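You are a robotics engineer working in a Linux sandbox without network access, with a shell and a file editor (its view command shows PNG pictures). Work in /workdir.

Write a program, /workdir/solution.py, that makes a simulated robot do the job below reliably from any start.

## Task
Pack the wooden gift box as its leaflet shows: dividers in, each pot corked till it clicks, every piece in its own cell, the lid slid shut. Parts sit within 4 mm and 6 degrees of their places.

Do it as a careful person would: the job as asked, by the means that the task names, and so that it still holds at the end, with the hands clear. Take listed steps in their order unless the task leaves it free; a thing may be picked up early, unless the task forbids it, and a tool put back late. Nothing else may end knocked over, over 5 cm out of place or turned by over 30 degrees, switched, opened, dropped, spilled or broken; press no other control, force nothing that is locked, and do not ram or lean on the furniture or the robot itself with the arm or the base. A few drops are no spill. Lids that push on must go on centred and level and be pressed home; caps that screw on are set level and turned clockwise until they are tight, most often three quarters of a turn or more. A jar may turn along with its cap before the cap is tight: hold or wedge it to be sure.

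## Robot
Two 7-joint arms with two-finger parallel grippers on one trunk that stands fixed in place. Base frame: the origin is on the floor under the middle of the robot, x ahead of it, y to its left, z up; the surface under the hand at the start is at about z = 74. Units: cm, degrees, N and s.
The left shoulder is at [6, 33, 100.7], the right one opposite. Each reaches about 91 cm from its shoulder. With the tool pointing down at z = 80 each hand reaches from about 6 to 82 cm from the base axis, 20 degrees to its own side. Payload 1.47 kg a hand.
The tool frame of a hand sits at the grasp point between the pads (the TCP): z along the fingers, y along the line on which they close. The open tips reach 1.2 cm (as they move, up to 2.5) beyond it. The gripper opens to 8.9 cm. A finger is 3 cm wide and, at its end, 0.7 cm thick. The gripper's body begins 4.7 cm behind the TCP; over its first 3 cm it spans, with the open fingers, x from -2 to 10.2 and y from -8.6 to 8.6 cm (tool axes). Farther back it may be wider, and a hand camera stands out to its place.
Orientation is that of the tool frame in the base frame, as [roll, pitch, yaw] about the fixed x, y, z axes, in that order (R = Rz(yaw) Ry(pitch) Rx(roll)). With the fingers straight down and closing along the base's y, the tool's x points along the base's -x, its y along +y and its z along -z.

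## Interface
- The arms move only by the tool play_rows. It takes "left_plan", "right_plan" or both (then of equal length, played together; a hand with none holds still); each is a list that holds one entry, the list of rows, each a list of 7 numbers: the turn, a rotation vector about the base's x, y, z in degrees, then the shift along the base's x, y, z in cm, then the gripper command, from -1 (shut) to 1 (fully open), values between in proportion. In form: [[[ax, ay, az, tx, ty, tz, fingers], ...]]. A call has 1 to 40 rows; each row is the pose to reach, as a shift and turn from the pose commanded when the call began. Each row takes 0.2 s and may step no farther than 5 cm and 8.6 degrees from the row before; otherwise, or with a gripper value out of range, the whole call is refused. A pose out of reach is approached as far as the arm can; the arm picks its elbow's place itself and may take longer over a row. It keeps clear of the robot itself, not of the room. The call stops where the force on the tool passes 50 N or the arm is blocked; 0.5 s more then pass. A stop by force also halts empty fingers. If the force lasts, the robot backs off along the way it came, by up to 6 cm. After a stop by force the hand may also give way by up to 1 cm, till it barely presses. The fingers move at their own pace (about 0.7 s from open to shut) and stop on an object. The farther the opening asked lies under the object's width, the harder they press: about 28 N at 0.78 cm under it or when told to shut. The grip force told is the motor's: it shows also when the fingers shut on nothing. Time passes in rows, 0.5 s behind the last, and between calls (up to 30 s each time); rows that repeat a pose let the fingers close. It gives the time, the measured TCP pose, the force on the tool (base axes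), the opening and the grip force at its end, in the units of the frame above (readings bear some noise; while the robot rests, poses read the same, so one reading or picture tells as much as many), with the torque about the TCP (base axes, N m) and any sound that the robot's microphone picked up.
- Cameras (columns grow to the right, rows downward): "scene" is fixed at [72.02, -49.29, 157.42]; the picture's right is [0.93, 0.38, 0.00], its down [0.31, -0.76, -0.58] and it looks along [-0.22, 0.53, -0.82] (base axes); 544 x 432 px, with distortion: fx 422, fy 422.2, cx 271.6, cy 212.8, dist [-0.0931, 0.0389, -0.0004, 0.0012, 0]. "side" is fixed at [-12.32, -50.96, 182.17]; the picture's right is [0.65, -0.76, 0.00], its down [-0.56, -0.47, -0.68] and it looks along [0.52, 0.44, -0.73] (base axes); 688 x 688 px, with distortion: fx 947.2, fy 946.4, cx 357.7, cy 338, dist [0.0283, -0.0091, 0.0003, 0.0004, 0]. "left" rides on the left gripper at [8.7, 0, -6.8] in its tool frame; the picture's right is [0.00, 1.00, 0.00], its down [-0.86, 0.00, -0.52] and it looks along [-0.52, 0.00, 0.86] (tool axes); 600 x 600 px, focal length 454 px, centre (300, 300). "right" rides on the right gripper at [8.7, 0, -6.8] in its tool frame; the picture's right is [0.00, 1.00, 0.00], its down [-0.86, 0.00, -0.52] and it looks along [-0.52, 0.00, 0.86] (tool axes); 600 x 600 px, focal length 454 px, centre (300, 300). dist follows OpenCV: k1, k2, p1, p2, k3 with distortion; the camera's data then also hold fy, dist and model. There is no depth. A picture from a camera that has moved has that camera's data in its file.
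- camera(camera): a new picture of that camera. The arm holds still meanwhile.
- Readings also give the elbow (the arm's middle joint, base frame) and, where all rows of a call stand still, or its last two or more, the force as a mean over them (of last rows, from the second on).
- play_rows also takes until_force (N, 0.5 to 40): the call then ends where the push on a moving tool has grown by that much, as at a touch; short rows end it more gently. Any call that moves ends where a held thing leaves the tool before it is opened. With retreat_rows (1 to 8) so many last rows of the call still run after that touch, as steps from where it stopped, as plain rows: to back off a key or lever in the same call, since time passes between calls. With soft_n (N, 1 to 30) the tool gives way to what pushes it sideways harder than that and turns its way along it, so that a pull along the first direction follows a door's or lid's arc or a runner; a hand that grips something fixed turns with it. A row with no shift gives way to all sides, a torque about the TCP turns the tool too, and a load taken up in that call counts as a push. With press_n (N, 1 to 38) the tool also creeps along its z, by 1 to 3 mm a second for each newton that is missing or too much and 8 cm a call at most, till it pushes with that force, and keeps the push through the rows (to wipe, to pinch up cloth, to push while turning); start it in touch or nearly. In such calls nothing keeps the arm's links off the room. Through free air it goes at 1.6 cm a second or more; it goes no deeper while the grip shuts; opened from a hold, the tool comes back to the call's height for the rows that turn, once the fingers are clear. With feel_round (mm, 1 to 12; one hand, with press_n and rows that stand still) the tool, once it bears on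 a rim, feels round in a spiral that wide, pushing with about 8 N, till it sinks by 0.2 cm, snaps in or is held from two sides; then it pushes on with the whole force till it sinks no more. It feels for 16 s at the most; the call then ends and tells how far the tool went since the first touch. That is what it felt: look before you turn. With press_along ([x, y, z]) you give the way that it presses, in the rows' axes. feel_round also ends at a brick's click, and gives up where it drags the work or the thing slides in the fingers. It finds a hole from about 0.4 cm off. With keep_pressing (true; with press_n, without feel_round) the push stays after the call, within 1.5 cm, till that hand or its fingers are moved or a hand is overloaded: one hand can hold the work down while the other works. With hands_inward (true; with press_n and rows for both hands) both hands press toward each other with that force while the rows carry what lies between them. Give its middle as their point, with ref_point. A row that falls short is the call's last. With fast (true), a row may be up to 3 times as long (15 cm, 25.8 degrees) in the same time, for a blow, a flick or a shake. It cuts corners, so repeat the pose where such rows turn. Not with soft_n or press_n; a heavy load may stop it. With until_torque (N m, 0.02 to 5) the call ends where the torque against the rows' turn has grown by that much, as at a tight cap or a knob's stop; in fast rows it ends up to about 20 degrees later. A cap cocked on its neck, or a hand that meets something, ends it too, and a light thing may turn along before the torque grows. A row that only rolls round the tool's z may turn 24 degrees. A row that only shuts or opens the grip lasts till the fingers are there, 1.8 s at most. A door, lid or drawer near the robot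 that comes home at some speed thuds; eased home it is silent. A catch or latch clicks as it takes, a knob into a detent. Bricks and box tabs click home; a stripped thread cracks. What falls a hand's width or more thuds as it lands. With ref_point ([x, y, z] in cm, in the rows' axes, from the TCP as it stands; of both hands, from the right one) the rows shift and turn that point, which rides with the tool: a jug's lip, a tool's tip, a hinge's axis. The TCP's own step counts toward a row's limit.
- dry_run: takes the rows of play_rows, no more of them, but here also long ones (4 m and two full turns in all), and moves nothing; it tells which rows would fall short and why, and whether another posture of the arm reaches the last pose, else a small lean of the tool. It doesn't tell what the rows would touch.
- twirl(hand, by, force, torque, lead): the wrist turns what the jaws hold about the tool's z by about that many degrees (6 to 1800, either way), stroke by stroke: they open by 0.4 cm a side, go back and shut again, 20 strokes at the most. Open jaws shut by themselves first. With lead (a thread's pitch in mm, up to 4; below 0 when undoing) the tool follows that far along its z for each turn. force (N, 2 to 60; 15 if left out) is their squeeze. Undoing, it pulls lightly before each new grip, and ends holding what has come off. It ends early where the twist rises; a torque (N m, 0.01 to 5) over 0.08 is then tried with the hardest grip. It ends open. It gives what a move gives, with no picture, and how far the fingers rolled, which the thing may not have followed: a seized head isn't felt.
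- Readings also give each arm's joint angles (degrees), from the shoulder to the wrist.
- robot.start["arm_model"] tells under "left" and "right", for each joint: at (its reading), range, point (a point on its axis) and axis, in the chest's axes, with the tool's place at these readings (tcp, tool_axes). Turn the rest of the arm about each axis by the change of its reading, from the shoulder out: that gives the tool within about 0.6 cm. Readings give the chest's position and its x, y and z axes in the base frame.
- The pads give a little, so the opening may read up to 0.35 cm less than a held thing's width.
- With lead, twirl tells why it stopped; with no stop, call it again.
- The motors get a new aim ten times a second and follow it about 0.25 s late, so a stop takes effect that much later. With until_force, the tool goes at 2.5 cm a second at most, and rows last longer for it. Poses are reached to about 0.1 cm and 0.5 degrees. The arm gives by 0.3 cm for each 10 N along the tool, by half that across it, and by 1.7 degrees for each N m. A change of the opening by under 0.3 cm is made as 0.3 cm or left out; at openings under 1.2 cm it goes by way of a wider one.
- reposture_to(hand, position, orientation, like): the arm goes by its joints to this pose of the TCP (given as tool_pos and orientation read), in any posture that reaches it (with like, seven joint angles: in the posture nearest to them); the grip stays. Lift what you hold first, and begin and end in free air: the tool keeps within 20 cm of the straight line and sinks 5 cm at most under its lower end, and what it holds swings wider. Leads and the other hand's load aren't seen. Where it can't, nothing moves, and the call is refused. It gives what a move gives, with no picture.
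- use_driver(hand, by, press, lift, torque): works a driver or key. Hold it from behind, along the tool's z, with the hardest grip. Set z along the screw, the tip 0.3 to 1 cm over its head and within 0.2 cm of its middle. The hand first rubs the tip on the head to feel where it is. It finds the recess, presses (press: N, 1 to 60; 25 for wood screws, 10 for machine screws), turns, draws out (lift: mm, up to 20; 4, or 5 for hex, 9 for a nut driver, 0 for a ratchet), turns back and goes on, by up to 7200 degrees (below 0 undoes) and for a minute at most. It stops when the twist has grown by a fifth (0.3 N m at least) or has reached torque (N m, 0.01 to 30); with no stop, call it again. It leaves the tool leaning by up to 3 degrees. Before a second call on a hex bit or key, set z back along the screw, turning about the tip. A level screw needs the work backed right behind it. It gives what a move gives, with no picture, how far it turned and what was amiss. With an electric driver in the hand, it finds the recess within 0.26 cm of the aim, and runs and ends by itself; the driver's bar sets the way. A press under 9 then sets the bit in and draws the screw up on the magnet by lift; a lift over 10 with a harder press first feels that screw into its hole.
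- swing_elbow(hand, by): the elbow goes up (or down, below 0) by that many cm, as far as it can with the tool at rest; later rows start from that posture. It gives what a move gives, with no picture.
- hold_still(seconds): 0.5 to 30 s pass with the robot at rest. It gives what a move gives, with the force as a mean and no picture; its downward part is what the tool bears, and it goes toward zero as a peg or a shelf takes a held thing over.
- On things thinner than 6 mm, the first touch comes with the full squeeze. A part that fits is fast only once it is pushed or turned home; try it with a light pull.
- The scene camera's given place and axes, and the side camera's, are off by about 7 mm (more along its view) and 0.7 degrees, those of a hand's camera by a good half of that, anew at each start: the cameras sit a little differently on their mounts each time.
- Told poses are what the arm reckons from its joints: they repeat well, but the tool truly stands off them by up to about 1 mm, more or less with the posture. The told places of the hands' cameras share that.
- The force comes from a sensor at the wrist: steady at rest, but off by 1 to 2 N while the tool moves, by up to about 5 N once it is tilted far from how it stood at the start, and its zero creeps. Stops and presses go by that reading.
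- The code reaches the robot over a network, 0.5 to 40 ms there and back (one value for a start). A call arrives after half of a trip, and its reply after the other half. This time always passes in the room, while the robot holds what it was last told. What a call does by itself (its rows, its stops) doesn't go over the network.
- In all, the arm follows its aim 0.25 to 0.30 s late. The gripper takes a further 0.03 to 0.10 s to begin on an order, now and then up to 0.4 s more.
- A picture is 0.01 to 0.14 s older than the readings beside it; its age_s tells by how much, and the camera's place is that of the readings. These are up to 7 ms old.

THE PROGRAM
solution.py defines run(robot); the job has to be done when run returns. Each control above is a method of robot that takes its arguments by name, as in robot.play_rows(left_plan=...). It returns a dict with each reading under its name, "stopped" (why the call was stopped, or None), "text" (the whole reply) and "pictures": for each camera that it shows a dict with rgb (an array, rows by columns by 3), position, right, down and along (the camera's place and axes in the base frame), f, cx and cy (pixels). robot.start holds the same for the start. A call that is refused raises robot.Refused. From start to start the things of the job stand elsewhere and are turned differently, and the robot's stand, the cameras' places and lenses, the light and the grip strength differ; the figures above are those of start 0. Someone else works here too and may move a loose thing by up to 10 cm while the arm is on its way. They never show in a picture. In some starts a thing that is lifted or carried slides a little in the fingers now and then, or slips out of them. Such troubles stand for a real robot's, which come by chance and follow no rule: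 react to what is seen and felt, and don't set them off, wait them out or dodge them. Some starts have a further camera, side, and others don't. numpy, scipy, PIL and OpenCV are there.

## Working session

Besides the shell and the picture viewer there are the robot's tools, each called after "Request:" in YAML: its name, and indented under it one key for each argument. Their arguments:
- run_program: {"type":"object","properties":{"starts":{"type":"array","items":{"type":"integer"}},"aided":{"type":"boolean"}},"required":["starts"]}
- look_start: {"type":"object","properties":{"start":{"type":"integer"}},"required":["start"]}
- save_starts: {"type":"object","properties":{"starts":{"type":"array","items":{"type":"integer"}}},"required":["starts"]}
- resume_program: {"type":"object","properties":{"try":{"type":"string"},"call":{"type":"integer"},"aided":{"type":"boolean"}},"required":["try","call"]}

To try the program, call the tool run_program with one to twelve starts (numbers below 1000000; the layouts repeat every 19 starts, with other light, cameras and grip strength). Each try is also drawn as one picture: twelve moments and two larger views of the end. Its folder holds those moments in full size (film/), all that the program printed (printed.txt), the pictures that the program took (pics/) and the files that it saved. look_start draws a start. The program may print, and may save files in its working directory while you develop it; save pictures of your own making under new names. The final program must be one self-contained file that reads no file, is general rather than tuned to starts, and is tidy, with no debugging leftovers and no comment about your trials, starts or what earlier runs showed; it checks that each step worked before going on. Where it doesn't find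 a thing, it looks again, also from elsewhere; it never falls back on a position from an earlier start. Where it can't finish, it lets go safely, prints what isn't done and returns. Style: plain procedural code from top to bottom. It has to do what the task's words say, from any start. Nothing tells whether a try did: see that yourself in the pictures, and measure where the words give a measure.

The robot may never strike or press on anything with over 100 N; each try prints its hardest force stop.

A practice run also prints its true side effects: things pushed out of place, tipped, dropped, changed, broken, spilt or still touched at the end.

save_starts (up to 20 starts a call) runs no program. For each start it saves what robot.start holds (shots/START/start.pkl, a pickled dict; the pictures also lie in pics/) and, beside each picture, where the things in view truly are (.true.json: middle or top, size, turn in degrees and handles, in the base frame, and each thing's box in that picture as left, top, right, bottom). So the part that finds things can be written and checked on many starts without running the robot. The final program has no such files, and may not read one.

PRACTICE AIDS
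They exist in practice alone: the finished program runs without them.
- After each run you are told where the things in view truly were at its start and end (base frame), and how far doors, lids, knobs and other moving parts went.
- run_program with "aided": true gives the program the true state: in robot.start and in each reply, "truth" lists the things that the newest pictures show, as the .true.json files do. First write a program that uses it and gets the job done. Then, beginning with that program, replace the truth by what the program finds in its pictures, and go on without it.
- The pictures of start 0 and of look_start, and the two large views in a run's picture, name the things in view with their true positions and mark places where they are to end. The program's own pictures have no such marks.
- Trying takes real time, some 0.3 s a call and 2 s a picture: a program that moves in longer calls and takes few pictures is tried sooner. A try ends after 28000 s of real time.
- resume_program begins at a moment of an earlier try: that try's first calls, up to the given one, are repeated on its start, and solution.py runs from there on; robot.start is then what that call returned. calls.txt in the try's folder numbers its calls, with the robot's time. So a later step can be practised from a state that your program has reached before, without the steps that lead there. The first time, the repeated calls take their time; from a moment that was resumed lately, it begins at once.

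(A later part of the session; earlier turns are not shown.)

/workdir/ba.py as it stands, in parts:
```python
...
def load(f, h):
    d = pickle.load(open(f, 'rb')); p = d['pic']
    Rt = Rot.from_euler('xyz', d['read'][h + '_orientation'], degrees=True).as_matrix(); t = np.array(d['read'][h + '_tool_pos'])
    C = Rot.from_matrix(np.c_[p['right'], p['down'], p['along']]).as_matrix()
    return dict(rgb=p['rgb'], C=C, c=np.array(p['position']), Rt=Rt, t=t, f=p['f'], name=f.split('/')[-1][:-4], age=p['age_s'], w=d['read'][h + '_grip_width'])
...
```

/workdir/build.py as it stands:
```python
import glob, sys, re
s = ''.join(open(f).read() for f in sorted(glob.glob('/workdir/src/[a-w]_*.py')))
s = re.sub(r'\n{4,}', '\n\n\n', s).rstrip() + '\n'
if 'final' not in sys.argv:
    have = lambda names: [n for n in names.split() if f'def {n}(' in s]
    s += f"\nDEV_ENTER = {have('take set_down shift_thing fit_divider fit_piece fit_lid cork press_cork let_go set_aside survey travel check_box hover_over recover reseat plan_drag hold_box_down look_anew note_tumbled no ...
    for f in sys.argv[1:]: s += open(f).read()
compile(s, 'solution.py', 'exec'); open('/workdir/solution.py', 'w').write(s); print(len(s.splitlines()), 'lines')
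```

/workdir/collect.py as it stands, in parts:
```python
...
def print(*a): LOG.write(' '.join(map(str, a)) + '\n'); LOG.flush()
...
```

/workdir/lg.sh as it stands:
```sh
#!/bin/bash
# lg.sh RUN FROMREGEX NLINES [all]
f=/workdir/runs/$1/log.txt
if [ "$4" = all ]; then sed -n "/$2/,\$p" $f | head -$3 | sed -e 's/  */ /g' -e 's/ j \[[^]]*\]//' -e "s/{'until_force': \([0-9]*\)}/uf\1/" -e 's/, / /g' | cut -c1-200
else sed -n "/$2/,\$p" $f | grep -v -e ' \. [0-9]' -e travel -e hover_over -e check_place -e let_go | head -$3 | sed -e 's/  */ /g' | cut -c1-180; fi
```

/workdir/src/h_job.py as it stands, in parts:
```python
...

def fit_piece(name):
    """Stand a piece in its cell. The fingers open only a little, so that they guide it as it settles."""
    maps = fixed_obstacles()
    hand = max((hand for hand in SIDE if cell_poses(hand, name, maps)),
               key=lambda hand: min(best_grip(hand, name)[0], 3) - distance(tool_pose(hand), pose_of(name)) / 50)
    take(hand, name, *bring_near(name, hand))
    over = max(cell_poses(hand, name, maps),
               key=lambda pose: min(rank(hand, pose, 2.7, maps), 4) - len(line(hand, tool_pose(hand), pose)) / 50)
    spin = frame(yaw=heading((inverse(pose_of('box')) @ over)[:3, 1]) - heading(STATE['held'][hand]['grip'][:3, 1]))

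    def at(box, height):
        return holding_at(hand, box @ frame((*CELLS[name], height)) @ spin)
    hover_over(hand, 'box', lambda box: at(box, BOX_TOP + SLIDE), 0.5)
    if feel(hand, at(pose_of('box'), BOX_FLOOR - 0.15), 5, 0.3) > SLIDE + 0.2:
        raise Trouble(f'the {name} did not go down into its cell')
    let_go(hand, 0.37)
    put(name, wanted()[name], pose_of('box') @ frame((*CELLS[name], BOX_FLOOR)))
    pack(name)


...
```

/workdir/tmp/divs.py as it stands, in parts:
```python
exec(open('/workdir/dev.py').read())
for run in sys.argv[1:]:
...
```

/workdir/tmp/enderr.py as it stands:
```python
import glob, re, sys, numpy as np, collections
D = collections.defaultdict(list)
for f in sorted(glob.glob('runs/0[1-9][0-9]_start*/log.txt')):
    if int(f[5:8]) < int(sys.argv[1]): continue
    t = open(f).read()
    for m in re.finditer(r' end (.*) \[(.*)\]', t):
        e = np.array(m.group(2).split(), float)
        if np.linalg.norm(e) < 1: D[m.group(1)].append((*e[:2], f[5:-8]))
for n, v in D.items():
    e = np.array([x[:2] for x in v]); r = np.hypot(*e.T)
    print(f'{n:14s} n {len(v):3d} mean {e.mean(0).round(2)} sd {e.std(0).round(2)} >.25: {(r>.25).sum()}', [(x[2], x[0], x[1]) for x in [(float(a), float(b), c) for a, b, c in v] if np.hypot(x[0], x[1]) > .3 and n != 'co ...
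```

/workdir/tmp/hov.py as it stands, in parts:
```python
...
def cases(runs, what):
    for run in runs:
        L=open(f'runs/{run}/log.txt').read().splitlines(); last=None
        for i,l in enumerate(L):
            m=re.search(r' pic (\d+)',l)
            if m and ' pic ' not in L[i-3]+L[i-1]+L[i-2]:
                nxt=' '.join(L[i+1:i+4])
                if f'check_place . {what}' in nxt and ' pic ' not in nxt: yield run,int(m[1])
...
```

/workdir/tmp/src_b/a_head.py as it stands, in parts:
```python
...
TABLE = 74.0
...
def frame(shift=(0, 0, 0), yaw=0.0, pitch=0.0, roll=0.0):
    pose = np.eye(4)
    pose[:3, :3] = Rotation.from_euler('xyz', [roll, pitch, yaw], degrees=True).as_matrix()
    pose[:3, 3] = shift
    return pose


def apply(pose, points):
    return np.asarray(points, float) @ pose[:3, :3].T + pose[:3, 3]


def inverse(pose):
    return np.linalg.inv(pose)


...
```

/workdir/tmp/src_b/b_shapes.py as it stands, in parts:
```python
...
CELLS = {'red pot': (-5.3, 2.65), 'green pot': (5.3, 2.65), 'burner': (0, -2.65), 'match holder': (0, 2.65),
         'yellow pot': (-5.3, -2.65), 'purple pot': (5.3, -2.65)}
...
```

Request:
run_program:
  starts: [382,383,384,385,386,387,388,389,390,391]
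  aided: true

```text
start 382: the program ran to its end; ended at 776 s after 423 calls; force stops 0; side effects: none; picture: runs/037_start382/film.png
truly, at the start (base frame, cm): gift box middle [62.4, 15.6, 77.7], turned 101.0 degrees; long divider middle [56.5, 34.1, 76.1], turned 0.0 degrees; short divider middle [56.5, 30.5, 76.1], turned 0.0 degrees; short divider middle [56.5, 26.9, 76.1], turned 0.0 degrees; red pot middle [37.6, -14.9, 76.2], turned -11.0 degrees; green pot middle [39.7, 2.6, 76.2], turned 88.0 degrees; purple pot middle [39.6, 32.9, 76.2], turned -41.0 degrees; yellow pot middle [39.3, 11.5, 76.2], turned 13.0 degrees; brass burner middle [45.0, -8.2, 76.8], turned -61.0 degrees; match holder middle [48.4, 7.9, 76.8], turned -59.0 degrees; sliding lid middle [59.5, -13.4, 75.0], turned -104.0 degrees; cork middle [45.9, -21.2, 75.0], turned -179.0 degrees; cork middle [45.2, 23.4, 75.0], turned 119.0 degrees; cork middle [51.5, 0.5, 75.0], turned -107.0 degrees; cork middle [37.4, -25.7, 75.0], turned 30.0 degrees; sandal packet middle [43.5, 45.5, 75.1], turned -87.0 degrees
truly, at the end (base frame, cm): gift box middle [57.4, 12.8, 77.7], turned 102.0 degrees; long divider middle [57.4, 12.8, 76.3], turned 102.0 degrees; short divider middle [58.0, 10.2, 76.3], turned -168.0 degrees; short divider middle [56.9, 15.4, 76.3], turned -168.0 degrees; red pot middle [56.0, 7.1, 76.8], turned 49.0 degrees; green pot middle [53.7, 17.4, 76.8], turned 41.0 degrees; purple pot middle [58.9, 18.6, 76.8], turned 42.0 degrees; yellow pot middle [61.0, 8.2, 76.8], turned -65.0 degrees; brass burner middle [59.9, 13.4, 77.4], turned -109.0 degrees; match holder middle [54.7, 12.3, 77.4], turned -56.0 degrees; sliding lid middle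 [57.3, 13.0, 81.6], turned 102.0 degrees; cork middle [56.0, 7.1, 79.4], turned -121.0 degrees; cork middle [61.0, 8.2, 79.4], turned -170.0 degrees; cork middle [53.7, 17.4, 79.4], turned -166.0 degrees; cork middle [58.9, 18.6, 79.4], turned -57.0 degrees; filling plate middle [37.0, -57.0, 74.5], turned -90.0 degrees
Looking again: the fingers did not close on the box.
The box is packed and shut.
VERDICT ok worst 0.12

start 383: the program ran to its end; ended at 955 s after 521 calls; force stops 0; side effects: none; picture: runs/037_start383/film.png
truly, at the start (base frame, cm): gift box middle [70.1, 2.8, 77.7], turned -90.0 degrees; long divider middle [66.5, 24.1, 76.1], turned 0.0 degrees; short divider middle [66.5, 20.5, 76.1], turned 0.0 degrees; short divider middle [66.5, 16.9, 76.1], turned 0.0 degrees; red pot middle [45.9, 7.3, 76.2], turned -47.0 degrees; green pot middle [48.1, 24.2, 76.2], turned -93.0 degrees; purple pot middle [53.6, 13.2, 76.2], turned 1.0 degrees; yellow pot middle [52.9, -22.7, 76.2], turned 176.0 degrees; brass burner middle [45.6, 15.8, 76.8], turned -33.0 degrees; match holder middle [45.2, -27.2, 76.8], turned -111.0 degrees; sliding lid middle [72.7, -25.0, 75.0], turned 82.0 degrees; cork middle [58.1, -5.6, 75.0], turned -116.0 degrees; cork middle [56.7, -28.6, 75.0], turned -167.0 degrees; cork middle [69.8, -10.9, 75.0], turned -4.0 degrees; cork middle [58.2, 7.5, 75.0], turned 145.0 degrees; mould half middle [47.3, -45.0, 76.3], turned -90.0 degrees
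truly, at the end (base frame, cm): gift box middle [62.5, 2.3, 77.7], turned -103.0 degrees; long divider middle [62.5, 2.3, 76.3], turned -103.0 degrees; short divider middle [63.0, 4.9, 76.3], turned -13.0 degrees; short divider middle [61.9, -0.3, 76.3], turned -13.0 degrees; red pot middle [66.2, 6.7, 76.8], turned 30.0 degrees; green pot middle [64.2, -3.4, 76.8], turned -76.0 degrees; purple pot middle [58.7, -2.3, 76.8], turned 19.0 degrees; brass burner middle [60.0, 2.8, 77.4], turned -169.0 degrees; match holder middle [65.1, 1.7, 77.4], turned -57.0 degrees; sliding lid middle [62.4, 2.0, 81.6], turned -103.0 degrees; cork middle [64.2, -3.4, 79.4], turned -69.0 degrees; cork middle [61.0, 8.0, 79.4], turned -110.0 degrees; cork middle [58.7, -2.3, 79.4], turned 45.0 degrees; cork middle [66.2, 6.7, 79.4], turned 42.0 degrees; mould half middle [47.3, -45.0, 76.3], turned -90.0 degrees; mailer right front ear middle [46.2, 50.5, 74.1], turned to -0.0 degrees (shut 90.0, open 0.0)
truly, parts that move: mailer right front ear turns from 90 (shut) to 0 (open) degrees: -0 at the start, -0 to -0 on the way, -0 at the end
Looking again: the burner slipped out of the fingers.
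The box is packed and shut.
VERDICT ok worst 0.32

start 384: the program ran to its end; ended at 843 s after 461 calls; force stops 0; side effects: none; picture: runs/037_start384/film.png
truly, at the start (base frame, cm): gift box middle [63.5, -7.5, 77.7], turned 90.0 degrees; long divider middle [61.5, 14.1, 76.1], turned 0.0 degrees; short divider middle [61.5, 10.5, 76.1], turned 0.0 degrees; short divider middle [61.5, 6.9, 76.1], turned 0.0 degrees; red pot middle [44.4, -11.8, 76.2], turned -19.0 degrees; green pot middle [45.0, 15.8, 76.2], turned 137.0 degrees; purple pot middle [40.3, 5.8, 76.2], turned -17.0 degrees; yellow pot middle [41.0, -22.7, 76.2], turned 175.0 degrees; brass burner middle [51.0, -21.0, 76.8], turned 97.0 degrees; match holder middle [52.6, -30.2, 76.8], turned -51.0 degrees; sliding lid middle [69.3, -29.0, 75.0], turned -87.0 degrees; cork middle [56.1, -45.0, 75.0], turned -64.0 degrees; cork middle [39.9, -31.1, 75.0], turned 60.0 degrees; cork middle [51.5, -37.6, 75.0], turned -171.0 degrees; cork middle [54.0, -13.1, 75.0], turned -101.0 degrees; sandal packet middle [48.5, 25.5, 75.1], turned -87.0 degrees
truly, at the end (base frame, cm): gift box middle [58.1, -6.5, 77.7], turned 89.0 degrees; long divider middle [58.1, -6.5, 76.3], turned 89.0 degrees; short divider middle [58.2, -3.9, 76.3], turned -1.0 degrees; green pot middle [55.6, -1.2, 76.8], turned 150.0 degrees; purple pot middle [61.1, -1.3, 76.8], turned 15.0 degrees; brass burner middle [60.9, -6.5, 77.4], turned 155.0 degrees; match holder middle [55.5, -6.5, 77.4], turned 5.0 degrees; sliding lid middle [58.2, -6.3, 81.6], turned 89.0 degrees; cork middle [61.1, -1.3, 79.4], turned -12.0 degrees; cork middle [55.4, -11.8, 79.4], turned 117.0 degrees;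 cork middle [60.7, -11.9, 79.4], turned -91.0 degrees; cork middle [55.6, -1.2, 79.4], turned -51.0 degrees; mould half middle [42.3, -55.0, 76.3], turned -90.0 degrees; mailer front wall middle [41.0, 51.0, 74.1], turned to 0.0 degrees (shut 90.0, open 0.0); mailer right front ear middle [41.2, 40.5, 74.1], turned to -0.0 degrees (shut 90.0, open 0.0); mailer left front ear middle [41.2, 61.5, 74.1], turned to -0.0 degrees (shut 90.0, open 0.0)
truly, parts that move: mailer front wall turns from 90 (shut) to 0 (open) degrees: 0 at the start, 0 to 0 on the way, 0 at the end; mailer right front ear turns from 90 (shut) to 0 (open) degrees: -0 at the start, -0 to -0 on the way, -0 at the end; mailer left front ear turns from 90 (shut) to 0 (open) degrees: -0 at the start, -0 to -0 on the way, -0 at the end
Looking again: the match holder is not where it was.
The box is packed and shut.
VERDICT ok worst 0.26

start 385: the program ran to its end; ended at 784 s after 423 calls; force stops 0; side effects: none; picture: runs/037_start385/film.png
truly, at the start (base frame, cm): gift box middle [69.8, -9.9, 77.7], turned -61.0 degrees; long divider middle [66.5, 14.1, 76.1], turned 0.0 degrees; short divider middle [66.5, 10.5, 76.1], turned 0.0 degrees; short divider middle [66.5, 6.9, 76.1], turned 0.0 degrees; red pot middle [52.6, 11.4, 76.2], turned 140.0 degrees; green pot middle [44.3, 14.8, 76.2], turned 57.0 degrees; purple pot middle [49.7, 3.3, 76.2], turned 52.0 degrees; yellow pot middle [54.7, -6.5, 76.2], turned -60.0 degrees; brass burner middle [49.2, -23.4, 76.8], turned -117.0 degrees; match holder middle [52.3, -14.8, 76.8], turned -44.0 degrees; sliding lid middle [62.8, -30.7, 75.0], turned 92.0 degrees; cork middle [48.9, -44.9, 75.0], turned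 18.0 degrees; cork middle [45.9, -11.0, 75.0], turned 111.0 degrees; cork middle [42.9, -1.3, 75.0], turned 147.0 degrees; cork middle [49.1, -31.7, 75.0], turned -166.0 degrees; sandal packet middle [53.5, 25.5, 75.1], turned -87.0 degrees
truly, at the end (base frame, cm): gift box middle [57.8, -3.7, 77.7], turned -62.0 degrees; long divider middle [57.8, -3.7, 76.3], turned -62.0 degrees; short divider middle [56.6, -1.4, 76.3], turned 28.0 degrees; short divider middle [59.1, -6.0, 76.3], turned 28.0 degrees; red pot middle [57.6, 2.1, 76.8], turned -163.0 degrees; green pot middle [63.0, -7.1, 76.8], turned 37.0 degrees; purple pot middle [58.0, -9.7, 76.8], turned 161.0 degrees; yellow pot middle [53.0, -0.3, 76.8], turned -22.0 degrees; brass burner middle [55.5, -5.0, 77.4], turned -29.0 degrees; match holder middle [60.2, -2.5, 77.4], turned 124.0 degrees; sliding lid middle [57.9, -3.9, 81.6], turned -62.0 degrees; cork middle [58.0, -9.7, 79.4], turned 136.0 degrees; cork middle [63.0, -7.1, 79.4], turned -180.0 degrees; cork middle [57.6, 2.1, 79.4], turned -64.0 degrees; cork middle [53.0, -0.3, 79.4], turned -7.0 degrees; mould half middle [47.3, -55.0, 76.3], turned -90.0 degrees
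truly, parts that move: mailer front wall turns from 90 (shut) to 0 (open) degrees: 0 at the start, 0 to 0 on the way, 0 at the end
The box is packed and shut.
VERDICT ok worst 0.37

start 386: the program ran to its end; ended at 720 s after 398 calls; force stops 0; side effects: none; picture: runs/037_start386/film.png
truly, at the start (base frame, cm): gift box middle [54.2, 0.3, 77.7], turned -104.0 degrees; long divider middle [51.5, 19.1, 76.1], turned 0.0 degrees; short divider middle [51.5, 15.5, 76.1], turned 0.0 degrees; short divider middle [51.5, 11.9, 76.1], turned 0.0 degrees; red pot middle [41.9, 8.1, 76.2], turned -92.0 degrees; green pot middle [30.4, 33.5, 76.2], turned -177.0 degrees; purple pot middle [40.5, -6.4, 76.2], turned 170.0 degrees; yellow pot middle [33.4, -4.2, 76.2], turned -65.0 degrees; brass burner middle [41.0, -19.3, 76.8], turned 30.0 degrees; match holder middle [31.1, 8.5, 76.8], turned 27.0 degrees; sliding lid middle [53.1, -29.3, 75.0], turned 180.0 degrees; cork middle [38.9, -28.1, 75.0], turned 88.0 degrees; cork middle [32.5, -28.4, 75.0], turned -61.0 degrees; cork middle [33.8, -22.4, 75.0], turned -129.0 degrees; cork middle [56.3, -19.1, 75.0], turned -39.0 degrees; sandal packet middle [38.5, 30.5, 75.1], turned -87.0 degrees
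truly, at the end (base frame, cm): gift box middle [54.5, -1.5, 77.7], turned -104.0 degrees; long divider middle [54.5, -1.5, 76.3], turned -104.0 degrees; short divider middle [55.2, 1.1, 76.3], turned -14.0 degrees; short divider middle [53.9, -4.1, 76.3], turned -14.0 degrees; red pot middle [58.4, 3.0, 76.8], turned -78.0 degrees; green pot middle [55.8, -7.2, 76.8], turned 171.0 degrees; purple pot middle [50.7, -6.0, 76.8], turned -170.0 degrees; brass burner middle [52.1, -0.8, 77.4], turned 66.0 degrees; match holder middle [57.1, -2.0, 77.4], turned 23.0 degrees; sliding lid middle [54.4, -1.7, 81.6], turned -104.0 degrees; cork middle [50.7, -6.0, 79.4], turned 47.0 degrees; cork middle [53.2, 4.3, 79.4], turned 47.0 degrees; cork middle [55.8, -7.2, 79.4], turned 167.0 degrees; cork middle [58.4, 3.0, 79.4], turned 14.0 degrees; mould half middle [32.3, -50.0, 76.3], turned -90.0 degrees; mould half middle [38.8, -50.0, 76.3], turned -90.0 degrees
truly, parts that move: mailer right front ear turns from 90 (shut) to 0 (open) degrees: -0 at the start, -0 to -0 on the way, -0 at the end
The box is packed and shut.
VERDICT ok worst 0.18

start 387: the program ran to its end; ended at 714 s after 394 calls; force stops 0; side effects: none; picture: runs/037_start387/film.png
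truly, at the start (base frame, cm): gift box middle [63.1, -9.3, 77.7], turned -53.0 degrees; long divider middle [61.5, 19.1, 76.1], turned 0.0 degrees; short divider middle [61.5, 15.5, 76.1], turned 0.0 degrees; short divider middle [61.5, 11.9, 76.1], turned 0.0 degrees; red pot middle [47.7, -0.9, 76.2], turned -59.0 degrees; green pot middle [41.9, 11.1, 76.2], turned -77.0 degrees; purple pot middle [36.9, -11.9, 76.2], turned 1.0 degrees; yellow pot middle [46.4, -10.6, 76.2], turned 37.0 degrees; brass burner middle [41.0, -35.8, 76.8], turned 82.0 degrees; match holder middle [49.4, -34.3, 76.8], turned -7.0 degrees; sliding lid middle [65.0, -32.3, 75.0], turned 52.0 degrees; cork middle [49.0, 14.9, 75.0], turned -175.0 degrees; cork middle [56.8, 6.2, 75.0], turned 47.0 degrees; cork middle [44.7, -18.6, 75.0], turned -113.0 degrees; cork middle [39.0, -24.2, 75.0], turned 6.0 degrees; sandal packet middle [48.5, 30.5, 75.1], turned -87.0 degrees
truly, at the end (base frame, cm): gift box middle [58.2, -5.7, 77.7], turned -88.0 degrees; long divider middle [58.2, -5.8, 76.3], turned -88.0 degrees; short divider middle [58.2, -3.1, 76.3], turned 2.0 degrees; red pot middle [60.7, -0.4, 76.8], turned -59.0 degrees; match holder middle [60.9, -5.7, 77.4], turned 76.0 degrees; sliding lid middle [58.2, -5.9, 81.6], turned -88.0 degrees; cork middle [60.7, -0.4, 79.4], turned -43.0 degrees; cork middle [55.5, -0.5, 79.4], turned 18.0 degrees; cork middle [55.9, -11.0, 79.4], turned -95.0 degrees; mould half middle [42.3, -50.0, 76.3], turned -90.0 degrees; mailer right front ear middle [41.2, 45.5, 74.1], turned to -0.0 degrees (shut 90.0, open 0.0); mailer front wall middle [41.0, 56.0, 74.1], turned to 0.0 degrees (shut 90.0, open 0.0); mould half middle [48.8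, -50.0, 76.3], turned -90.0 degrees; mailer right outer wall middle [48.5, 45.0, 74.1], turned to -0.0 degrees (shut 90.0, open 0.0); mailer middle [48.5, 56.0, 74.1], turned -90.0 degrees; mailer right wall top middle [48.5, 42.4, 74.1], turned to -0.0 degrees (shut 90.0, open 0.0)
truly, parts that move: mailer right front ear turns from 90 (shut) to 0 (open) degrees: -0 at the start, -0 to -0 on the way, -0 at the end; mailer front wall turns from 90 (shut) to 0 (open) degrees: 0 at the start, 0 to 0 on the way, 0 at the end; mailer right outer wall turns from 90 (shut) to 0 (open) degrees: -0 at the start, -0 to -0 on the way, -0 at the end; mailer right wall top turns from 90 (shut) to 0 (open) degrees: -0 at the start, -0 to -0 on the way, -0 at the end
The box is packed and shut.
VERDICT ok worst 0.19

start 388: the program ran to its end; ended at 726 s after 403 calls; force stops 0; side effects: none; picture: runs/037_start388/film.png
truly, at the start (base frame, cm): gift box middle [64.2, 11.8, 77.7], turned -92.0 degrees; long divider middle [61.5, 34.1, 76.1], turned 0.0 degrees; short divider middle [61.5, 30.5, 76.1], turned 0.0 degrees; short divider middle [61.5, 26.9, 76.1], turned 0.0 degrees; red pot middle [40.0, 14.3, 76.2], turned -64.0 degrees; green pot middle [49.1, 33.4, 76.2], turned 17.0 degrees; purple pot middle [44.8, 24.7, 76.2], turned 127.0 degrees; yellow pot middle [53.2, 5.9, 76.2], turned 115.0 degrees; brass burner middle [45.2, -0.3, 76.8], turned 148.0 degrees; match holder middle [52.1, 26.4, 76.8], turned -20.0 degrees; sliding lid middle [62.3, -7.8, 75.0], turned 22.0 degrees; cork middle [39.0, -0.4, 75.0], turned 100.0 degrees; cork middle [41.6, -15.5, 75.0], turned -2.0 degrees; cork middle [47.0, -11.4, 75.0],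 turned 88.0 degrees; cork middle [39.7, -10.0, 75.0], turned -43.0 degrees; sandal packet middle [48.5, 45.5, 75.1], turned -87.0 degrees
truly, at the end (base frame, cm): gift box middle [60.3, 12.1, 77.7], turned -92.0 degrees; long divider middle [60.2, 12.1, 76.3], turned -92.0 degrees; short divider middle [60.4, 14.7, 76.3], turned -2.0 degrees; red pot middle [63.1, 17.3, 76.8], turned 25.0 degrees; yellow pot middle [57.8, 17.5, 76.8], turned 122.0 degrees; brass burner middle [57.7, 12.2, 77.4], turned 86.0 degrees; match holder middle [63.0, 12.1, 77.4], turned -12.0 degrees; sliding lid middle [60.2, 11.9, 81.6], turned -92.0 degrees; cork middle [63.1, 17.3, 79.4], turned -92.0 degrees; cork middle [57.4, 6.9, 79.4], turned 134.0 degrees; cork middle [57.8, 17.5, 79.4], turned -154.0 degrees; filling plate middle [42.0, -57.0, 74.5], turned -90.0 degrees; mailer right front ear middle [41.2, 60.5, 74.1], turned to -0.0 degrees (shut 90.0, open 0.0); mould half middle [42.3, -35.0, 76.3], turned -90.0 degrees; sandal packet middle [48.5, 45.5, 75.1], turned -87.0 degrees; wing nut middle [50.0, -50.0, 75.1], turned -70.0 degrees
truly, parts that move: mailer right front ear turns from 90 (shut) to 0 (open) degrees: -0 at the start, -0 to -0 on the way, -0 at the end
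The box is packed and shut.
VERDICT ok worst 0.11

start 389: the program ran to its end; ended at 709 s after 385 calls; force stops 0; side effects: none; picture: runs/037_start389/film.png
truly, at the start (base frame, cm): gift box middle [53.6, -7.5, 77.7], turned 86.0 degrees; long divider middle [56.5, 14.1, 76.1], turned 0.0 degrees; short divider middle [56.5, 10.5, 76.1], turned 0.0 degrees; short divider middle [56.5, 6.9, 76.1], turned 0.0 degrees; red pot middle [47.2, 18.8, 76.2], turned -34.0 degrees; green pot middle [44.9, 6.9, 76.2], turned -136.0 degrees; purple pot middle [35.7, 20.8, 76.2], turned 91.0 degrees; yellow pot middle [35.4, -16.3, 76.2], turned -122.0 degrees; brass burner middle [37.0, 1.5, 76.8], turned -42.0 degrees; match holder middle [67.5, -18.1, 76.8], turned -146.0 degrees; sliding lid middle [62.3, -35.4, 75.0], turned -102.0 degrees; cork middle [38.4, -6.0, 75.0], turned -79.0 degrees; cork middle [48.0, -33.8, 75.0], turned -83.0 degrees; cork middle [48.8, -22.5, 75.0], turned -119.0 degrees; cork middle [36.0, -43.5, 75.0], turned 121.0 degrees; sandal packet middle [43.5, 25.5, 75.1], turned -87.0 degrees
truly, at the end (base frame, cm): gift box middle [53.7, -8.0, 77.7], turned 85.0 degrees; long divider middle [53.7, -8.0, 76.3], turned 85.0 degrees; short divider middle [53.5, -10.6, 76.3], turned -5.0 degrees; short divider middle [54.0, -5.4, 76.3], turned -5.0 degrees; green pot middle [51.5, -2.6, 76.8], turned -109.0 degrees; purple pot middle [56.9, -3.0, 76.8], turned 85.0 degrees; brass burner middle [56.5, -8.3, 77.4], turned -16.0 degrees; match holder middle [51.2, -7.8, 77.4], turned -91.0 degrees; sliding lid middle [53.7, -7.8, 81.6], turned 85.0 degrees; cork middle [50.6, -13.1, 79.4], turned -136.0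 degrees; cork middle [56.0, -13.5, 79.4], turned -9.0 degrees; cork middle [51.5, -2.6, 79.4], turned -51.0 degrees; cork middle [56.9, -3.0, 79.4], turned -157.0 degrees; mould half middle [37.3, -55.0, 76.3], turned -90.0 degrees; mailer front wall middle [36.0, 51.0, 74.1], turned to 0.0 degrees (shut 90.0, open 0.0); mould half middle [43.8, -55.0, 76.3], turned -90.0 degrees
truly, parts that move: mailer front wall turns from 90 (shut) to 0 (open) degrees: 0 at the start, 0 to 0 on the way, 0 at the end
The box is packed and shut.
VERDICT ok worst 0.17

start 390: the program ran to its end; ended at 785 s after 434 calls; force stops 0; side effects: none; picture: runs/037_start390/film.png
truly, at the start (base frame, cm): gift box middle [65.3, -9.5, 77.7], turned 8.0 degrees; long divider middle [61.5, 14.1, 76.1], turned 0.0 degrees; short divider middle [61.5, 10.5, 76.1], turned 0.0 degrees; short divider middle [61.5, 6.9, 76.1], turned 0.0 degrees; red pot middle [42.9, -10.7, 76.2], turned 178.0 degrees; green pot middle [42.7, 1.6, 76.2], turned -157.0 degrees; purple pot middle [50.8, 0.9, 76.2], turned 49.0 degrees; yellow pot middle [45.5, 11.2, 76.2], turned 12.0 degrees; brass burner middle [72.5, -29.5, 76.8], turned -3.0 degrees; match holder middle [47.0, -30.5, 76.8], turned -67.0 degrees; sliding lid middle [60.4, -33.1, 75.0], turned -85.0 degrees; cork middle [49.8, -22.2, 75.0], turned 175.0 degrees; cork middle [50.2, -16.3, 75.0], turned 84.0 degrees; cork middle [47.9, -37.5, 75.0], turned -152.0 degrees; cork middle [49.0, -9.4, 75.0], turned 155.0 degrees; sandal packet middle [48.5, 25.5, 75.1], turned -87.0 degrees
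truly, at the end (base frame, cm): gift box middle [60.0, -8.0, 77.7], turned -64.0 degrees; long divider middle [60.0, -8.0, 76.3], turned -64.0 degrees; short divider middle [58.8, -5.6, 76.3], turned 26.0 degrees; short divider middle [61.1, -10.4, 76.3], turned 26.0 degrees; green pot middle [64.5, -11.6, 76.8], turned -103.0 degrees; purple pot middle [60.0, -13.8, 76.8], turned 85.0 degrees; brass burner middle [57.6, -9.1, 77.4], turned -128.0 degrees; match holder middle [62.4, -6.8, 77.4], turned -151.0 degrees; sliding lid middle [60.1, -8.1, 81.6], turned -64.0 degrees; cork middle [55.3, -4.4, 79.4], turned -98.0 degrees; cork middle [64.5, -11.6, 79.4], turned 107.0 degrees; cork middle [60.0, -13.8, 79.4], turned -47.0 degrees; cork middle [60.2, -2.0, 79.4], turned -128.0 degrees; mould half middle [42.3, -55.0, 76.3], turned -90.0 degrees; mailer front wall middle [41.0, 51.0, 74.1], turned to 0.0 degrees (shut 90.0, open 0.0); mailer right front ear middle [41.2, 40.5, 74.1], turned to -0.0 degrees (shut 90.0, open 0.0)
truly, parts that move: mailer front wall turns from 90 (shut) to 0 (open) degrees: 0 at the start, 0 to 0 on the way, 0 at the end; mailer right front ear turns from 90 (shut) to 0 (open) degrees: -0 at the start, -0 to -0 on the way, -0 at the end
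The box is packed and shut.
VERDICT ok worst 0.21

start 391: the program ran to its end; ended at 1202 s after 652 calls; force stops 0; side effects: none; picture: runs/037_start391/film.png
truly, at the start (base frame, cm): gift box middle [60.1, 15.0, 77.7], turned -91.0 degrees; long divider middle [66.5, 34.1, 76.1], turned 0.0 degrees; short divider middle [66.5, 30.5, 76.1], turned 0.0 degrees; short divider middle [66.5, 26.9, 76.1], turned 0.0 degrees; red pot middle [44.7, 20.7, 76.2], turned 61.0 degrees; green pot middle [53.0, 28.4, 76.2], turned -81.0 degrees; purple pot middle [50.9, 38.3, 76.2], turned -80.0 degrees; yellow pot middle [74.3, 15.0, 76.2], turned -24.0 degrees; brass burner middle [78.0, 5.8, 76.8], turned 53.0 degrees; match holder middle [60.3, -6.4, 76.8], turned 162.0 degrees; sliding lid middle [76.7, -14.6, 75.0], turned -128.0 degrees; cork middle [63.2, 0.3, 75.0], turned -20.0 degrees; cork middle [48.0, 2.6, 75.0], turned 26.0 degrees; cork middle [67.9, 2.3, 75.0], turned 1.0 degrees; cork middle [54.3, 1.6, 75.0], turned -93.0 degrees; sandal packet middle [53.5, 45.5, 75.1], turned -87.0 degrees
truly, at the end (base frame, cm): gift box middle [54.0, 15.4, 77.7], turned -94.0 degrees; long divider middle [54.0, 15.5, 76.3], turned -94.0 degrees; short divider middle [54.2, 18.1, 76.3], turned -4.0 degrees; short divider middle [53.8, 12.8, 76.3], turned -4.0 degrees; red pot middle [57.0, 20.5, 76.8], turned 60.0 degrees; green pot middle [56.4, 10.1, 76.8], turned -7.0 degrees; purple pot middle [50.9, 10.4, 76.8], turned -154.0 degrees; yellow pot middle [51.7, 20.9, 76.8], turned 64.0 degrees; brass burner middle [51.5, 15.5, 77.4], turned 24.0 degrees; match holder middle [56.6, 15.4, 77.4], turned -105.0 degrees;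 sliding lid middle [53.9, 15.2, 81.6], turned -94.0 degrees; cork middle [51.7, 20.9, 79.4], turned -103.0 degrees; cork middle [57.0, 20.5, 79.4], turned 112.0 degrees; cork middle [50.9, 10.4, 79.4], turned 67.0 degrees; cork middle [56.4, 10.1, 79.4], turned -10.0 degrees; filling plate middle [47.0, -57.0, 74.5], turned -90.0 degrees
truly, parts that move: mailer right front ear turns from 90 (shut) to 0 (open) degrees: -0 at the start, -0 to -0 on the way, -0 at the end
Looking again: the box is not where it was.
Looking again: the cork 3 slipped out of the fingers.
Looking again: the burner slipped out of the fingers.
The box is packed and shut.
VERDICT ok worst 0.21
```

```bash
cd /workdir; python3 tmp/enderr.py 37; python3 tmp/enderr2.py 37; for r in 383 385; do grep " end " runs/037_start$r/log.txt | grep -v cork | sed -e 's/.* end //' -e 's/  */ /g' | tr '\n' ';'; echo; done
```

```text
long divider   n  10 mean [ 0.   -0.01] sd [0.04 0.03] >.25: 0 []
short divider  n  20 mean [-0.   -0.01] sd [0.04 0.05] >.25: 0 []
sliding lid    n  10 mean [ 0.01 -0.02] sd [0.04 0.05] >.25: 0 []
brass burner   n  10 mean [0.01 0.04] sd [0.06 0.11] >.25: 0 []
match holder   n  10 mean [-0.03  0.  ] sd [0.09 0.06] >.25: 0 []
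red pot        n  10 mean [ 0.03 -0.01] sd [0.07 0.07] >.25: 0 []
cork           n  40 mean [-0.01  0.  ] sd [0.07 0.11] >.25: 3 []
green pot      n  10 mean [-0.05  0.05] sd [0.08 0.15] >.25: 2 [('037_start383', -0.13, 0.29), ('037_start385', 0.14, 0.35)]
yellow pot     n  10 mean [ 0.01 -0.01] sd [0.04 0.07] >.25: 0 []
purple pot     n  10 mean [-0.02 -0.02] sd [0.06 0.11] >.25: 1 []
40 sd end [0.07 0.11] held [0.05 0.07] tool [0.04 0.05] box [0.04 0.05] resid [0.09 0.1 ] [0.09 0.1 ]
037_start383 green pot [-0.13  0.29] [0.02 0.03] [0.02 0.02] [-0.   -0.04] 0.75 0 0.98
037_start384 purple pot [-0.05 -0.26] [-0.07 -0.11] [ 0.06 -0.1 ] [0.03 0.02] 0.62 0 0.9
037_start385 green pot [0.14 0.35] [0.02 0.01] [0.02 0.02] [ 0.   -0.04] 0.74 0 0.9
left/slide []
long divider [-0. 0. -0.] 0;short divider [ 0.02 0. -0. ] 0;short divider [ 0. -0.1 -0. ] 0;sliding lid [ 0.11 -0.03 -0.05] 0;brass burner [0.08 0.1 0. ] 0;match holder [-0. 0.02 0. ] 0;red pot [ 0.18 -0.03 -0. ] 0;green pot [-0.13 0.29 -0. ] 0;yellow pot [ 0.08 -0.09 -0. ] 0;purple pot [ 0.04 -0.02 -0. ] 0;
long divider [-0. 0. -0.] 0;short divider [-0.01 0.07 -0. ] 0;short divider [ 0.06 0.02 -0. ] 0;sliding lid [ 0.02 -0.01 -0.05] 0;brass burner [0.07 0.01 0. ] 0;match holder [0.07 0.03 0. ] 0;red pot [ 0.09 -0.1 -0. ] 0;green pot [ 0.14 0.35 -0. ] 0;yellow pot [ 0.04 0.01 -0. ] 0;purple pot [ 0.09 0.01 -0. ] 0;
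```

```bash
cd /workdir && cat > tmp/track.py <<'E'
exec(open('/workdir/dev.py').read())
import re
for run, name in zip(sys.argv[1::2], sys.argv[2::2]):
    log = open(f'runs/{run}/log.txt').read(); s = log[log.rindex('fit_piece ' + name):]; out = []; step = ''
    for m in re.finditer(r'(fit_piece \w+|fit_lid|take \w+ box)|pic (\d+)', s):
        if m.group(1): step = m.group(1).split()[-1]; continue
        d = pickle.load(open(f'runs/{run}/v{int(m.group(2)):03d}.pkl', 'rb')); T = {t['name']: t for t in d['truth']}
        if 'gift box' in T:
            B = frame((*T['gift box']['centre'][:2], TABLE), T['gift box']['yaw'])
            c = [apply(inverse(B), t['centre'])[:2] - CELLS[name + ' pot'] for t in d['truth'] if t['name'] in (name + ' pot', 'cork')]
            c = [e for e in c if np.linalg.norm(e) < 1]
            if c: out.append(f'{step}{c[0]}')
    print(run, *out)
E
python3 tmp/track.py 037_start383 green 037_start385 green 035_start364 green 020_start117 green 029_start342 green 027_start336 green 037_start384 purple | sed 's/  */ /g'; ./lg.sh 037_start385 "fit_piece green pot" 40 all | grep -v -e travel -e hover_over -e check_place -e "pic " | sed -n '11,22p' | cut -c1-150
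```

```text
037_start383 green[ 0.28 -0.03] burner[-0.1 0.3] burner[-0.1 0.3] burner[-0.1 0.3] burner[-0.1 0.3] burner[-0.1 0.3] burner[-0.1 0.3] burner[-0.1 0.3] burner[-0.1 0.3] burner[-0.1 0.3] burner[-0.1 0.3] burner[-0.1 0.3] burner[-0.1 0.3] burner[-0.1 0.3] burner[-0.1 0.3] burner[-0.1 0.3] burner[-0.1 0.3] burner[-0.1 0.3] burner[-0.1 0.3] burner[-0.1 0.3] burner[-0.1 0.3] burner[-0.1 0.3] match[-0.1 0.3] match[-0.1 0.3] match[-0.1 0.3] yellow[-0.1 0.3] yellow[-0.1 0.3] yellow[-0.1 0.3] purple[-0.23 0.27] purple[-0.23 0.27] purple[-0.23 0.27] fit_lid[-0.23 0.27] fit_lid[-0.23 0.27] fit_lid[-0.23 0.27] fit_lid[-0.23 0.27] fit_lid[-0.13 0.29] fit_lid[-0.13 0.29]
037_start385 green[ 0.31 -0.16] burner[0.11 0.3 ] burner[0.11 0.3 ] burner[0.11 0.3 ] match[0.11 0.3 ] match[0.11 0.3 ] match[0.11 0.3 ] yellow[0.11 0.3 ] yellow[0.11 0.3 ] yellow[0.11 0.3 ] purple[0.14 0.35] purple[0.14 0.35] purple[0.14 0.35] fit_lid[0.1 0.26] fit_lid[0.1 0.26] fit_lid[0.1 0.26] fit_lid[0.1 0.26] fit_lid[0.14 0.35] fit_lid[0.14 0.35]
035_start364 green[ 0.11 -0.06] burner[-0.19 0.13] burner[-0.19 0.13] burner[-0.19 0.13] match[-0.19 0.13] match[-0.19 0.13] match[-0.19 0.13] match[-0.19 0.13] match[-0.19 0.13] yellow[-0.19 0.13] yellow[-0.19 0.13] yellow[-0.19 0.13] yellow[-0.19 0.13] yellow[-0.19 0.13] purple[-0.24 0.12] purple[-0.24 0.12] purple[-0.24 0.12] fit_lid[-0.24 0.22] fit_lid[-0.24 0.22] fit_lid[-0.24 0.22] fit_lid[-0.24 0.22] fit_lid[-0.24 0.22] fit_lid[-0.24 0.22]
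020_start117 green[ 0.18 -0.05] burner[-0.07 -0.31] burner[-0.07 -0.31] burner[-0.07 -0.31] match[-0.07 -0.31] match[-0.07 -0.31] match[-0.07 -0.31] yellow[-0.07 -0.31] yellow[-0.07 -0.31] yellow[-0.07 -0.31] purple[-0.17 -0.33] purple[-0.17 -0.33] purple[-0.17 -0.33] purple[-0.17 -0.33] fit_lid[-0.07 -0.31] fit_lid[-0.07 -0.31] fit_lid[-0.07 -0.31] fit_lid[-0.07 -0.31] fit_lid[-0.07 -0.31] fit_lid[-0.05 -0.41] fit_lid[-0.05 -0.41]
029_start342 green[ 0.06 -0.16] burner[0.1 0.14] burner[0.1 0.14] burner[0.1 0.14] match[0.1 0.14] match[0.1 0.14] match[0.1 0.14] match[0.1 0.14] match[0.1 0.14] match[0.1 0.14] match[0.1 0.14] match[0.1 0.14] match[0.1 0.14] match[0.1 0.14] match[0.1 0.14] match[0.1 0.14] match[0.1 0.14] match[0.1 0.14] match[0.1 0.14] match[0.1 0.14] match[0.1 0.14] match[0.1 0.14] match[0.1 0.14] match[0.1 0.14] match[0.1 0.14] match[0.1 0.14] match[0.1 0.14] match[0.1 0.14] match[0.1 0.14] yellow[0.1 0.14] yellow[0.1 0.14] yellow[0.1 0.14] purple[0.2 0.12] purple[0.2 0.12] purple[0.2 0.12] fit_lid[0.1 0.14] fit_lid[0.1 0.14] fit_lid[0.1 0.14] fit_lid[0.22 0.22] fit_lid[0.22 0.22]
027_start336 green[-0.03 -0.06] burner[-0.01 0.08] burner[-0.01 0.08] burner[-0.01 0.08] burner[-0.01 0.08] burner[-0.01 0.08] burner[-0.01 0.08] burner[-0.01 0.08] burner[-0.01 0.08] burner[-0.01 0.08] burner[-0.01 0.08] burner[-0.01 0.08] burner[-0.01 0.08] burner[-0.01 0.08] burner[-0.01 0.08] burner[-0.01 0.08] burner[-0.01 0.08] burner[-0.01 0.08] burner[-0.01 0.08] burner[-0.01 0.08] burner[-0.01 0.08] burner[-0.01 0.08] burner[-0.01 0.08] burner[-0.01 0.08] burner[-0.01 0.08] burner[-0.01 0.08] match[-0.01 0.08] match[-0.01 0.08] match[-0.01 0.08] match[-0.01 0.08] match[-0.01 0.08] match[-0.01 0.08] match[-0.01 0.08] match[-0.01 0.08] match[-0.01 0.08] match[-0.01 0.08] match[-0.01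 0.08] match[-0.01 0.08] match[-0.01 0.08] match[-0.01 0.08] match[-0.01 0.08] match[-0.01 0.08] match[-0.01 0.08] match[-0.01 0.08] match[-0.01 0.08] match[-0.01 0.08] match[-0.01 0.08] match[-0.01 0.08] match[-0.01 0.08] match[-0.01 0.08] match[-0.01 0.08] match[-0.01 0.08] match[-0.01 0.08] match[-0.01 0.08] match[-0.01 0.08] yellow[-0.01 0.08] yellow[-0.01 0.08] yellow[-0.01 0.08] purple[-0.14 0.11] purple[-0.14 0.11] purple[-0.14 0.11] fit_lid[-0.14 0.11] fit_lid[-0.14 0.11] fit_lid[-0.14 0.11] fit_lid[-0.14 0.11] fit_lid[-0.2 0.19] fit_lid[-0.2 0.19]
037_start384 purple[0.15 0.04] fit_lid[ 0.05 -0.16] fit_lid[ 0.05 -0.16] fit_lid[ 0.05 -0.16] fit_lid[ 0.05 -0.16] fit_lid[-0.05 -0.26] fit_lid[-0.05 -0.26]
 544.9 . 300 play r 1 [44.35 14.73 80.97 y-130.1 t0.0] w 2.73 F [0.5 -0.3 0.0] M [0.04 0.09 0.02] 
 549.7 . 301 play r 21 [62.93 -7.47 90.70 y-151.5 t0.1] w 2.73 F [0.6 -0.1 -0.6] M [0.02 0.08 0.02] 
 549.7 HELD green pot [0.01 0.02 0.74] tilt 0 yaw 57.4
 549.7 fit ['box'] ([57.97 -3.82 74.00 y-61.2 t0.0] 0.93) moved [ 0.48 -0.07 0.26 0. ] err [-0.03 -0.02 0.04] -0.2
 550.8 . 303 play r 2 uf12 [62.93 -7.16 90.64 y-151.5 t0.2] w 2.73 F [0.7 0.1 -0.5] M [-0.02 0.1 0.02] 
 556.1 . 304 play r 24 uf5 [62.85 -7.20 83.47 y-151.0 t0.6] w 2.73 F [0.4 0.0 -0.8] M [-0.01 0.05 0.01] 
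 557.8 . 305 play r 7 uf5 [62.91 -7.18 82.32 y-151.0 t0.6] w 2.73 F [0.4 0.2 0.2] M [-0.04 0.06 0.01] stopped in row 6 (right hand): the force on the 
 557.8 feel right [62.88 -7.17 81.42 y-151.2 t0.0] 5 0.30 -> 0.90
 557.8 let_go right 0.37
 558.8 . 306 play r 1 [62.91 -7.18 82.31 y-151.0 t0.6] w 3.12 F [0.3 0.2 0.2] M [-0.04 0.05 0.01] 
 560.2 . 307 play r 4 [62.84 -7.18 87.76 y-151.1 t0.6] w 3.12 F [0.3 0.0 -0.2] M [0.01 0.04 0.01] 
 560.2 fit_piece burner
```

```bash
cd /workdir && rm -rf runs/037_*/pics && python3 build.py final && cp solution.py tmp/final_b.py; awk 'length>120' solution.py | wc -l; grep -n -i -E "pickle|open\(|truth|debug|_log|INJECT|start [0-9]|trial|earlier run|todo:" solution.py; python3 -m pyflakes solution.py 2>&1 | head; python3 - <<'E'
import ast, re
s = open('/workdir/solution.py').read(); t = ast.parse(s)
names = [n.name for n in t.body if isinstance(n, (ast.FunctionDef, ast.ClassDef))]
names += [x.id for n in t.body if isinstance(n, ast.Assign) for tg in n.targets for x in ast.walk(tg) if isinstance(x, ast.Name)]
used = {x.id for x in ast.walk(t) if isinstance(x, ast.Name) and isinstance(x.ctx, ast.Load)}
print('unused:', [n for n in names if n not in used])
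import builtins
defined = set(names) | set(dir(builtins)) | {x.id for x in ast.walk(t) if isinstance(x, ast.Name) and not isinstance(x.ctx, ast.Load)} | {a.arg for a in ast.walk(t) if isinstance(a, ast.arg)} | {n.name for n in ast.walk(t) if isinstance(n, (ast.FunctionDef, ast.ExceptHandler))} | {(a.asname or a.name) for a in ast.walk(t) if isinstance(a, ast.alias)}
print('undefined:', used - defined)
E
grep -n "print(" solution.py; grep -n "^ *#" solution.py | grep -v -- "-----" | cut -c1-150
```

```text
2030 lines
0
373:        def errors(trial):
374:            moved = nudged(pose, trial @ freedom)
375:            return np.concatenate([misses(view, moved, f) for view, f in zip(views, found)] + [trial * 0.5])
409:        def errors(trial):
410:            mount, pose = nudged(np.eye(4), trial[:6]), nudged(box, trial[6:] @ slide)
412:                                   for view, f in zip(views, found)] + [trial * 0.5])
1679:    if not todo:
python3.13: No module named pyflakes
unused: ['run']
undefined: set()
1124:def footprint(points):
1133:    layers = [footprint(points) for name in names for points in solids(name)]
1521:            cells = (footprint(np.vstack([outline, outline + shift])) > 0) | (footprint(fingers) > 0)
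1692:            cells = [footprint(apply(pose @ inverse(grip), corners)) > 0 for pose in way]
2018:            print(f'Looking again: {trouble}.')
2028:            print(f'While letting go: {trouble}.')
2030:    print('Not done: ' + ', '.join(left) + '.' if left else 'The box is packed and shut.')
78:# A shape has convex parts (points, colour), the main one first, and further edges (start, end, open side).
80:# Against the colour of the table: hue, its half width, and the least saturation in a thing's middle and at its
81:# outline, where glossy things fade.
90:# Where the notches of a divider are, and its upright pose in the axes of the same divider lying flat.
165:# For each kind of shape: the height of the finger tips over its foot, and its width there.
168:# For a round thing that has fallen over: its width, and how far along it the fingers go from its top and its foot.
171:# Where the dividers stand in their rack.
173:# Where each piece goes, in the box's axes (x points to the end where the lid enters), in the leaflet's order.
177:# The lid's middle along the box: when it is shut, when its far edge is on the sill, and when it rests on the rims.
183:# Views are kept as whole numbers, with so many steps to a unit, to save memory.
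422:# What marks a large thing from above: a colour, its height, and the width of the band in which it shows.
1120:# Pairs of a margin to the sides, in cells of the grid, and one to the top.
1192:# Room that is left under a load, as it may have slid down in the fingers.
```

```bash
cd /workdir && grep -c -w guess src/c_see.py; sed -i 's/\btrial\b/guess/g' src/c_see.py && sed -i 's/\btodo\b/unpacked/g' src/g_box.py && python3 build.py final && cp solution.py tmp/final_b.py && awk 'length>120' solution.py | wc -l; cat tmp/chk.py; head -2 tmp/r021.txt
```

```text
0
2030 lines
0
import numpy as np,sys
# rows: start box(x y yaw) long(x y yaw) short short red green purple yellow burner match lid(x y yaw)
W=[(0,0),(2.65,0),(2.65,0),(-5.3,2.65),(5.3,2.65),(5.3,-2.65),(-5.3,-2.65),(0,-2.65),(0,2.65),(0.2,0)]
N='long short short red green purple yellow burner match lid'.split()
for l in open(sys.argv[1]):
    p=[np.array(k.split(),float) for k in l.split(',')]; s=int(p[0][0]); b=p[1]; a=np.radians(b[2]); R=np.array([[np.cos(a),np.sin(a)],[-np.sin(a),np.cos(a)]])
    E=[];A=[]
    for q,w,n in zip(p[2:],W,N):
        e=R@(q[:2]-b[:2])
        if n=='short': e[0]=abs(e[0])
        E.append(np.linalg.norm(e-w))
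        if len(q)>2: A.append(abs((q[2]-b[2]+45)%90-45))
    print(s,'worst %.2f'%max(E),N[int(np.argmax(E))],'angle',max(A),np.round(E,2))
200,58.0 -6.1 68,58.0 -6.1 68,57.0 -8.5 -22,59.0 -3.6 158,53.5 -10.0,57.6 -0.1,62.5 -2.1,58.4 -11.9,60.4 -7.1,55.5 -5.0,58.0 -5.9 68
201,60.4 14.4 -91,60.4 14.4 -91,60.4 17.0 -1,60.3 11.8 -1,63.1 19.6,62.7 8.9,57.6 9.1,57.8 19.7,57.8 14.4,62.9 14.3,60.3 14.1 -91
```

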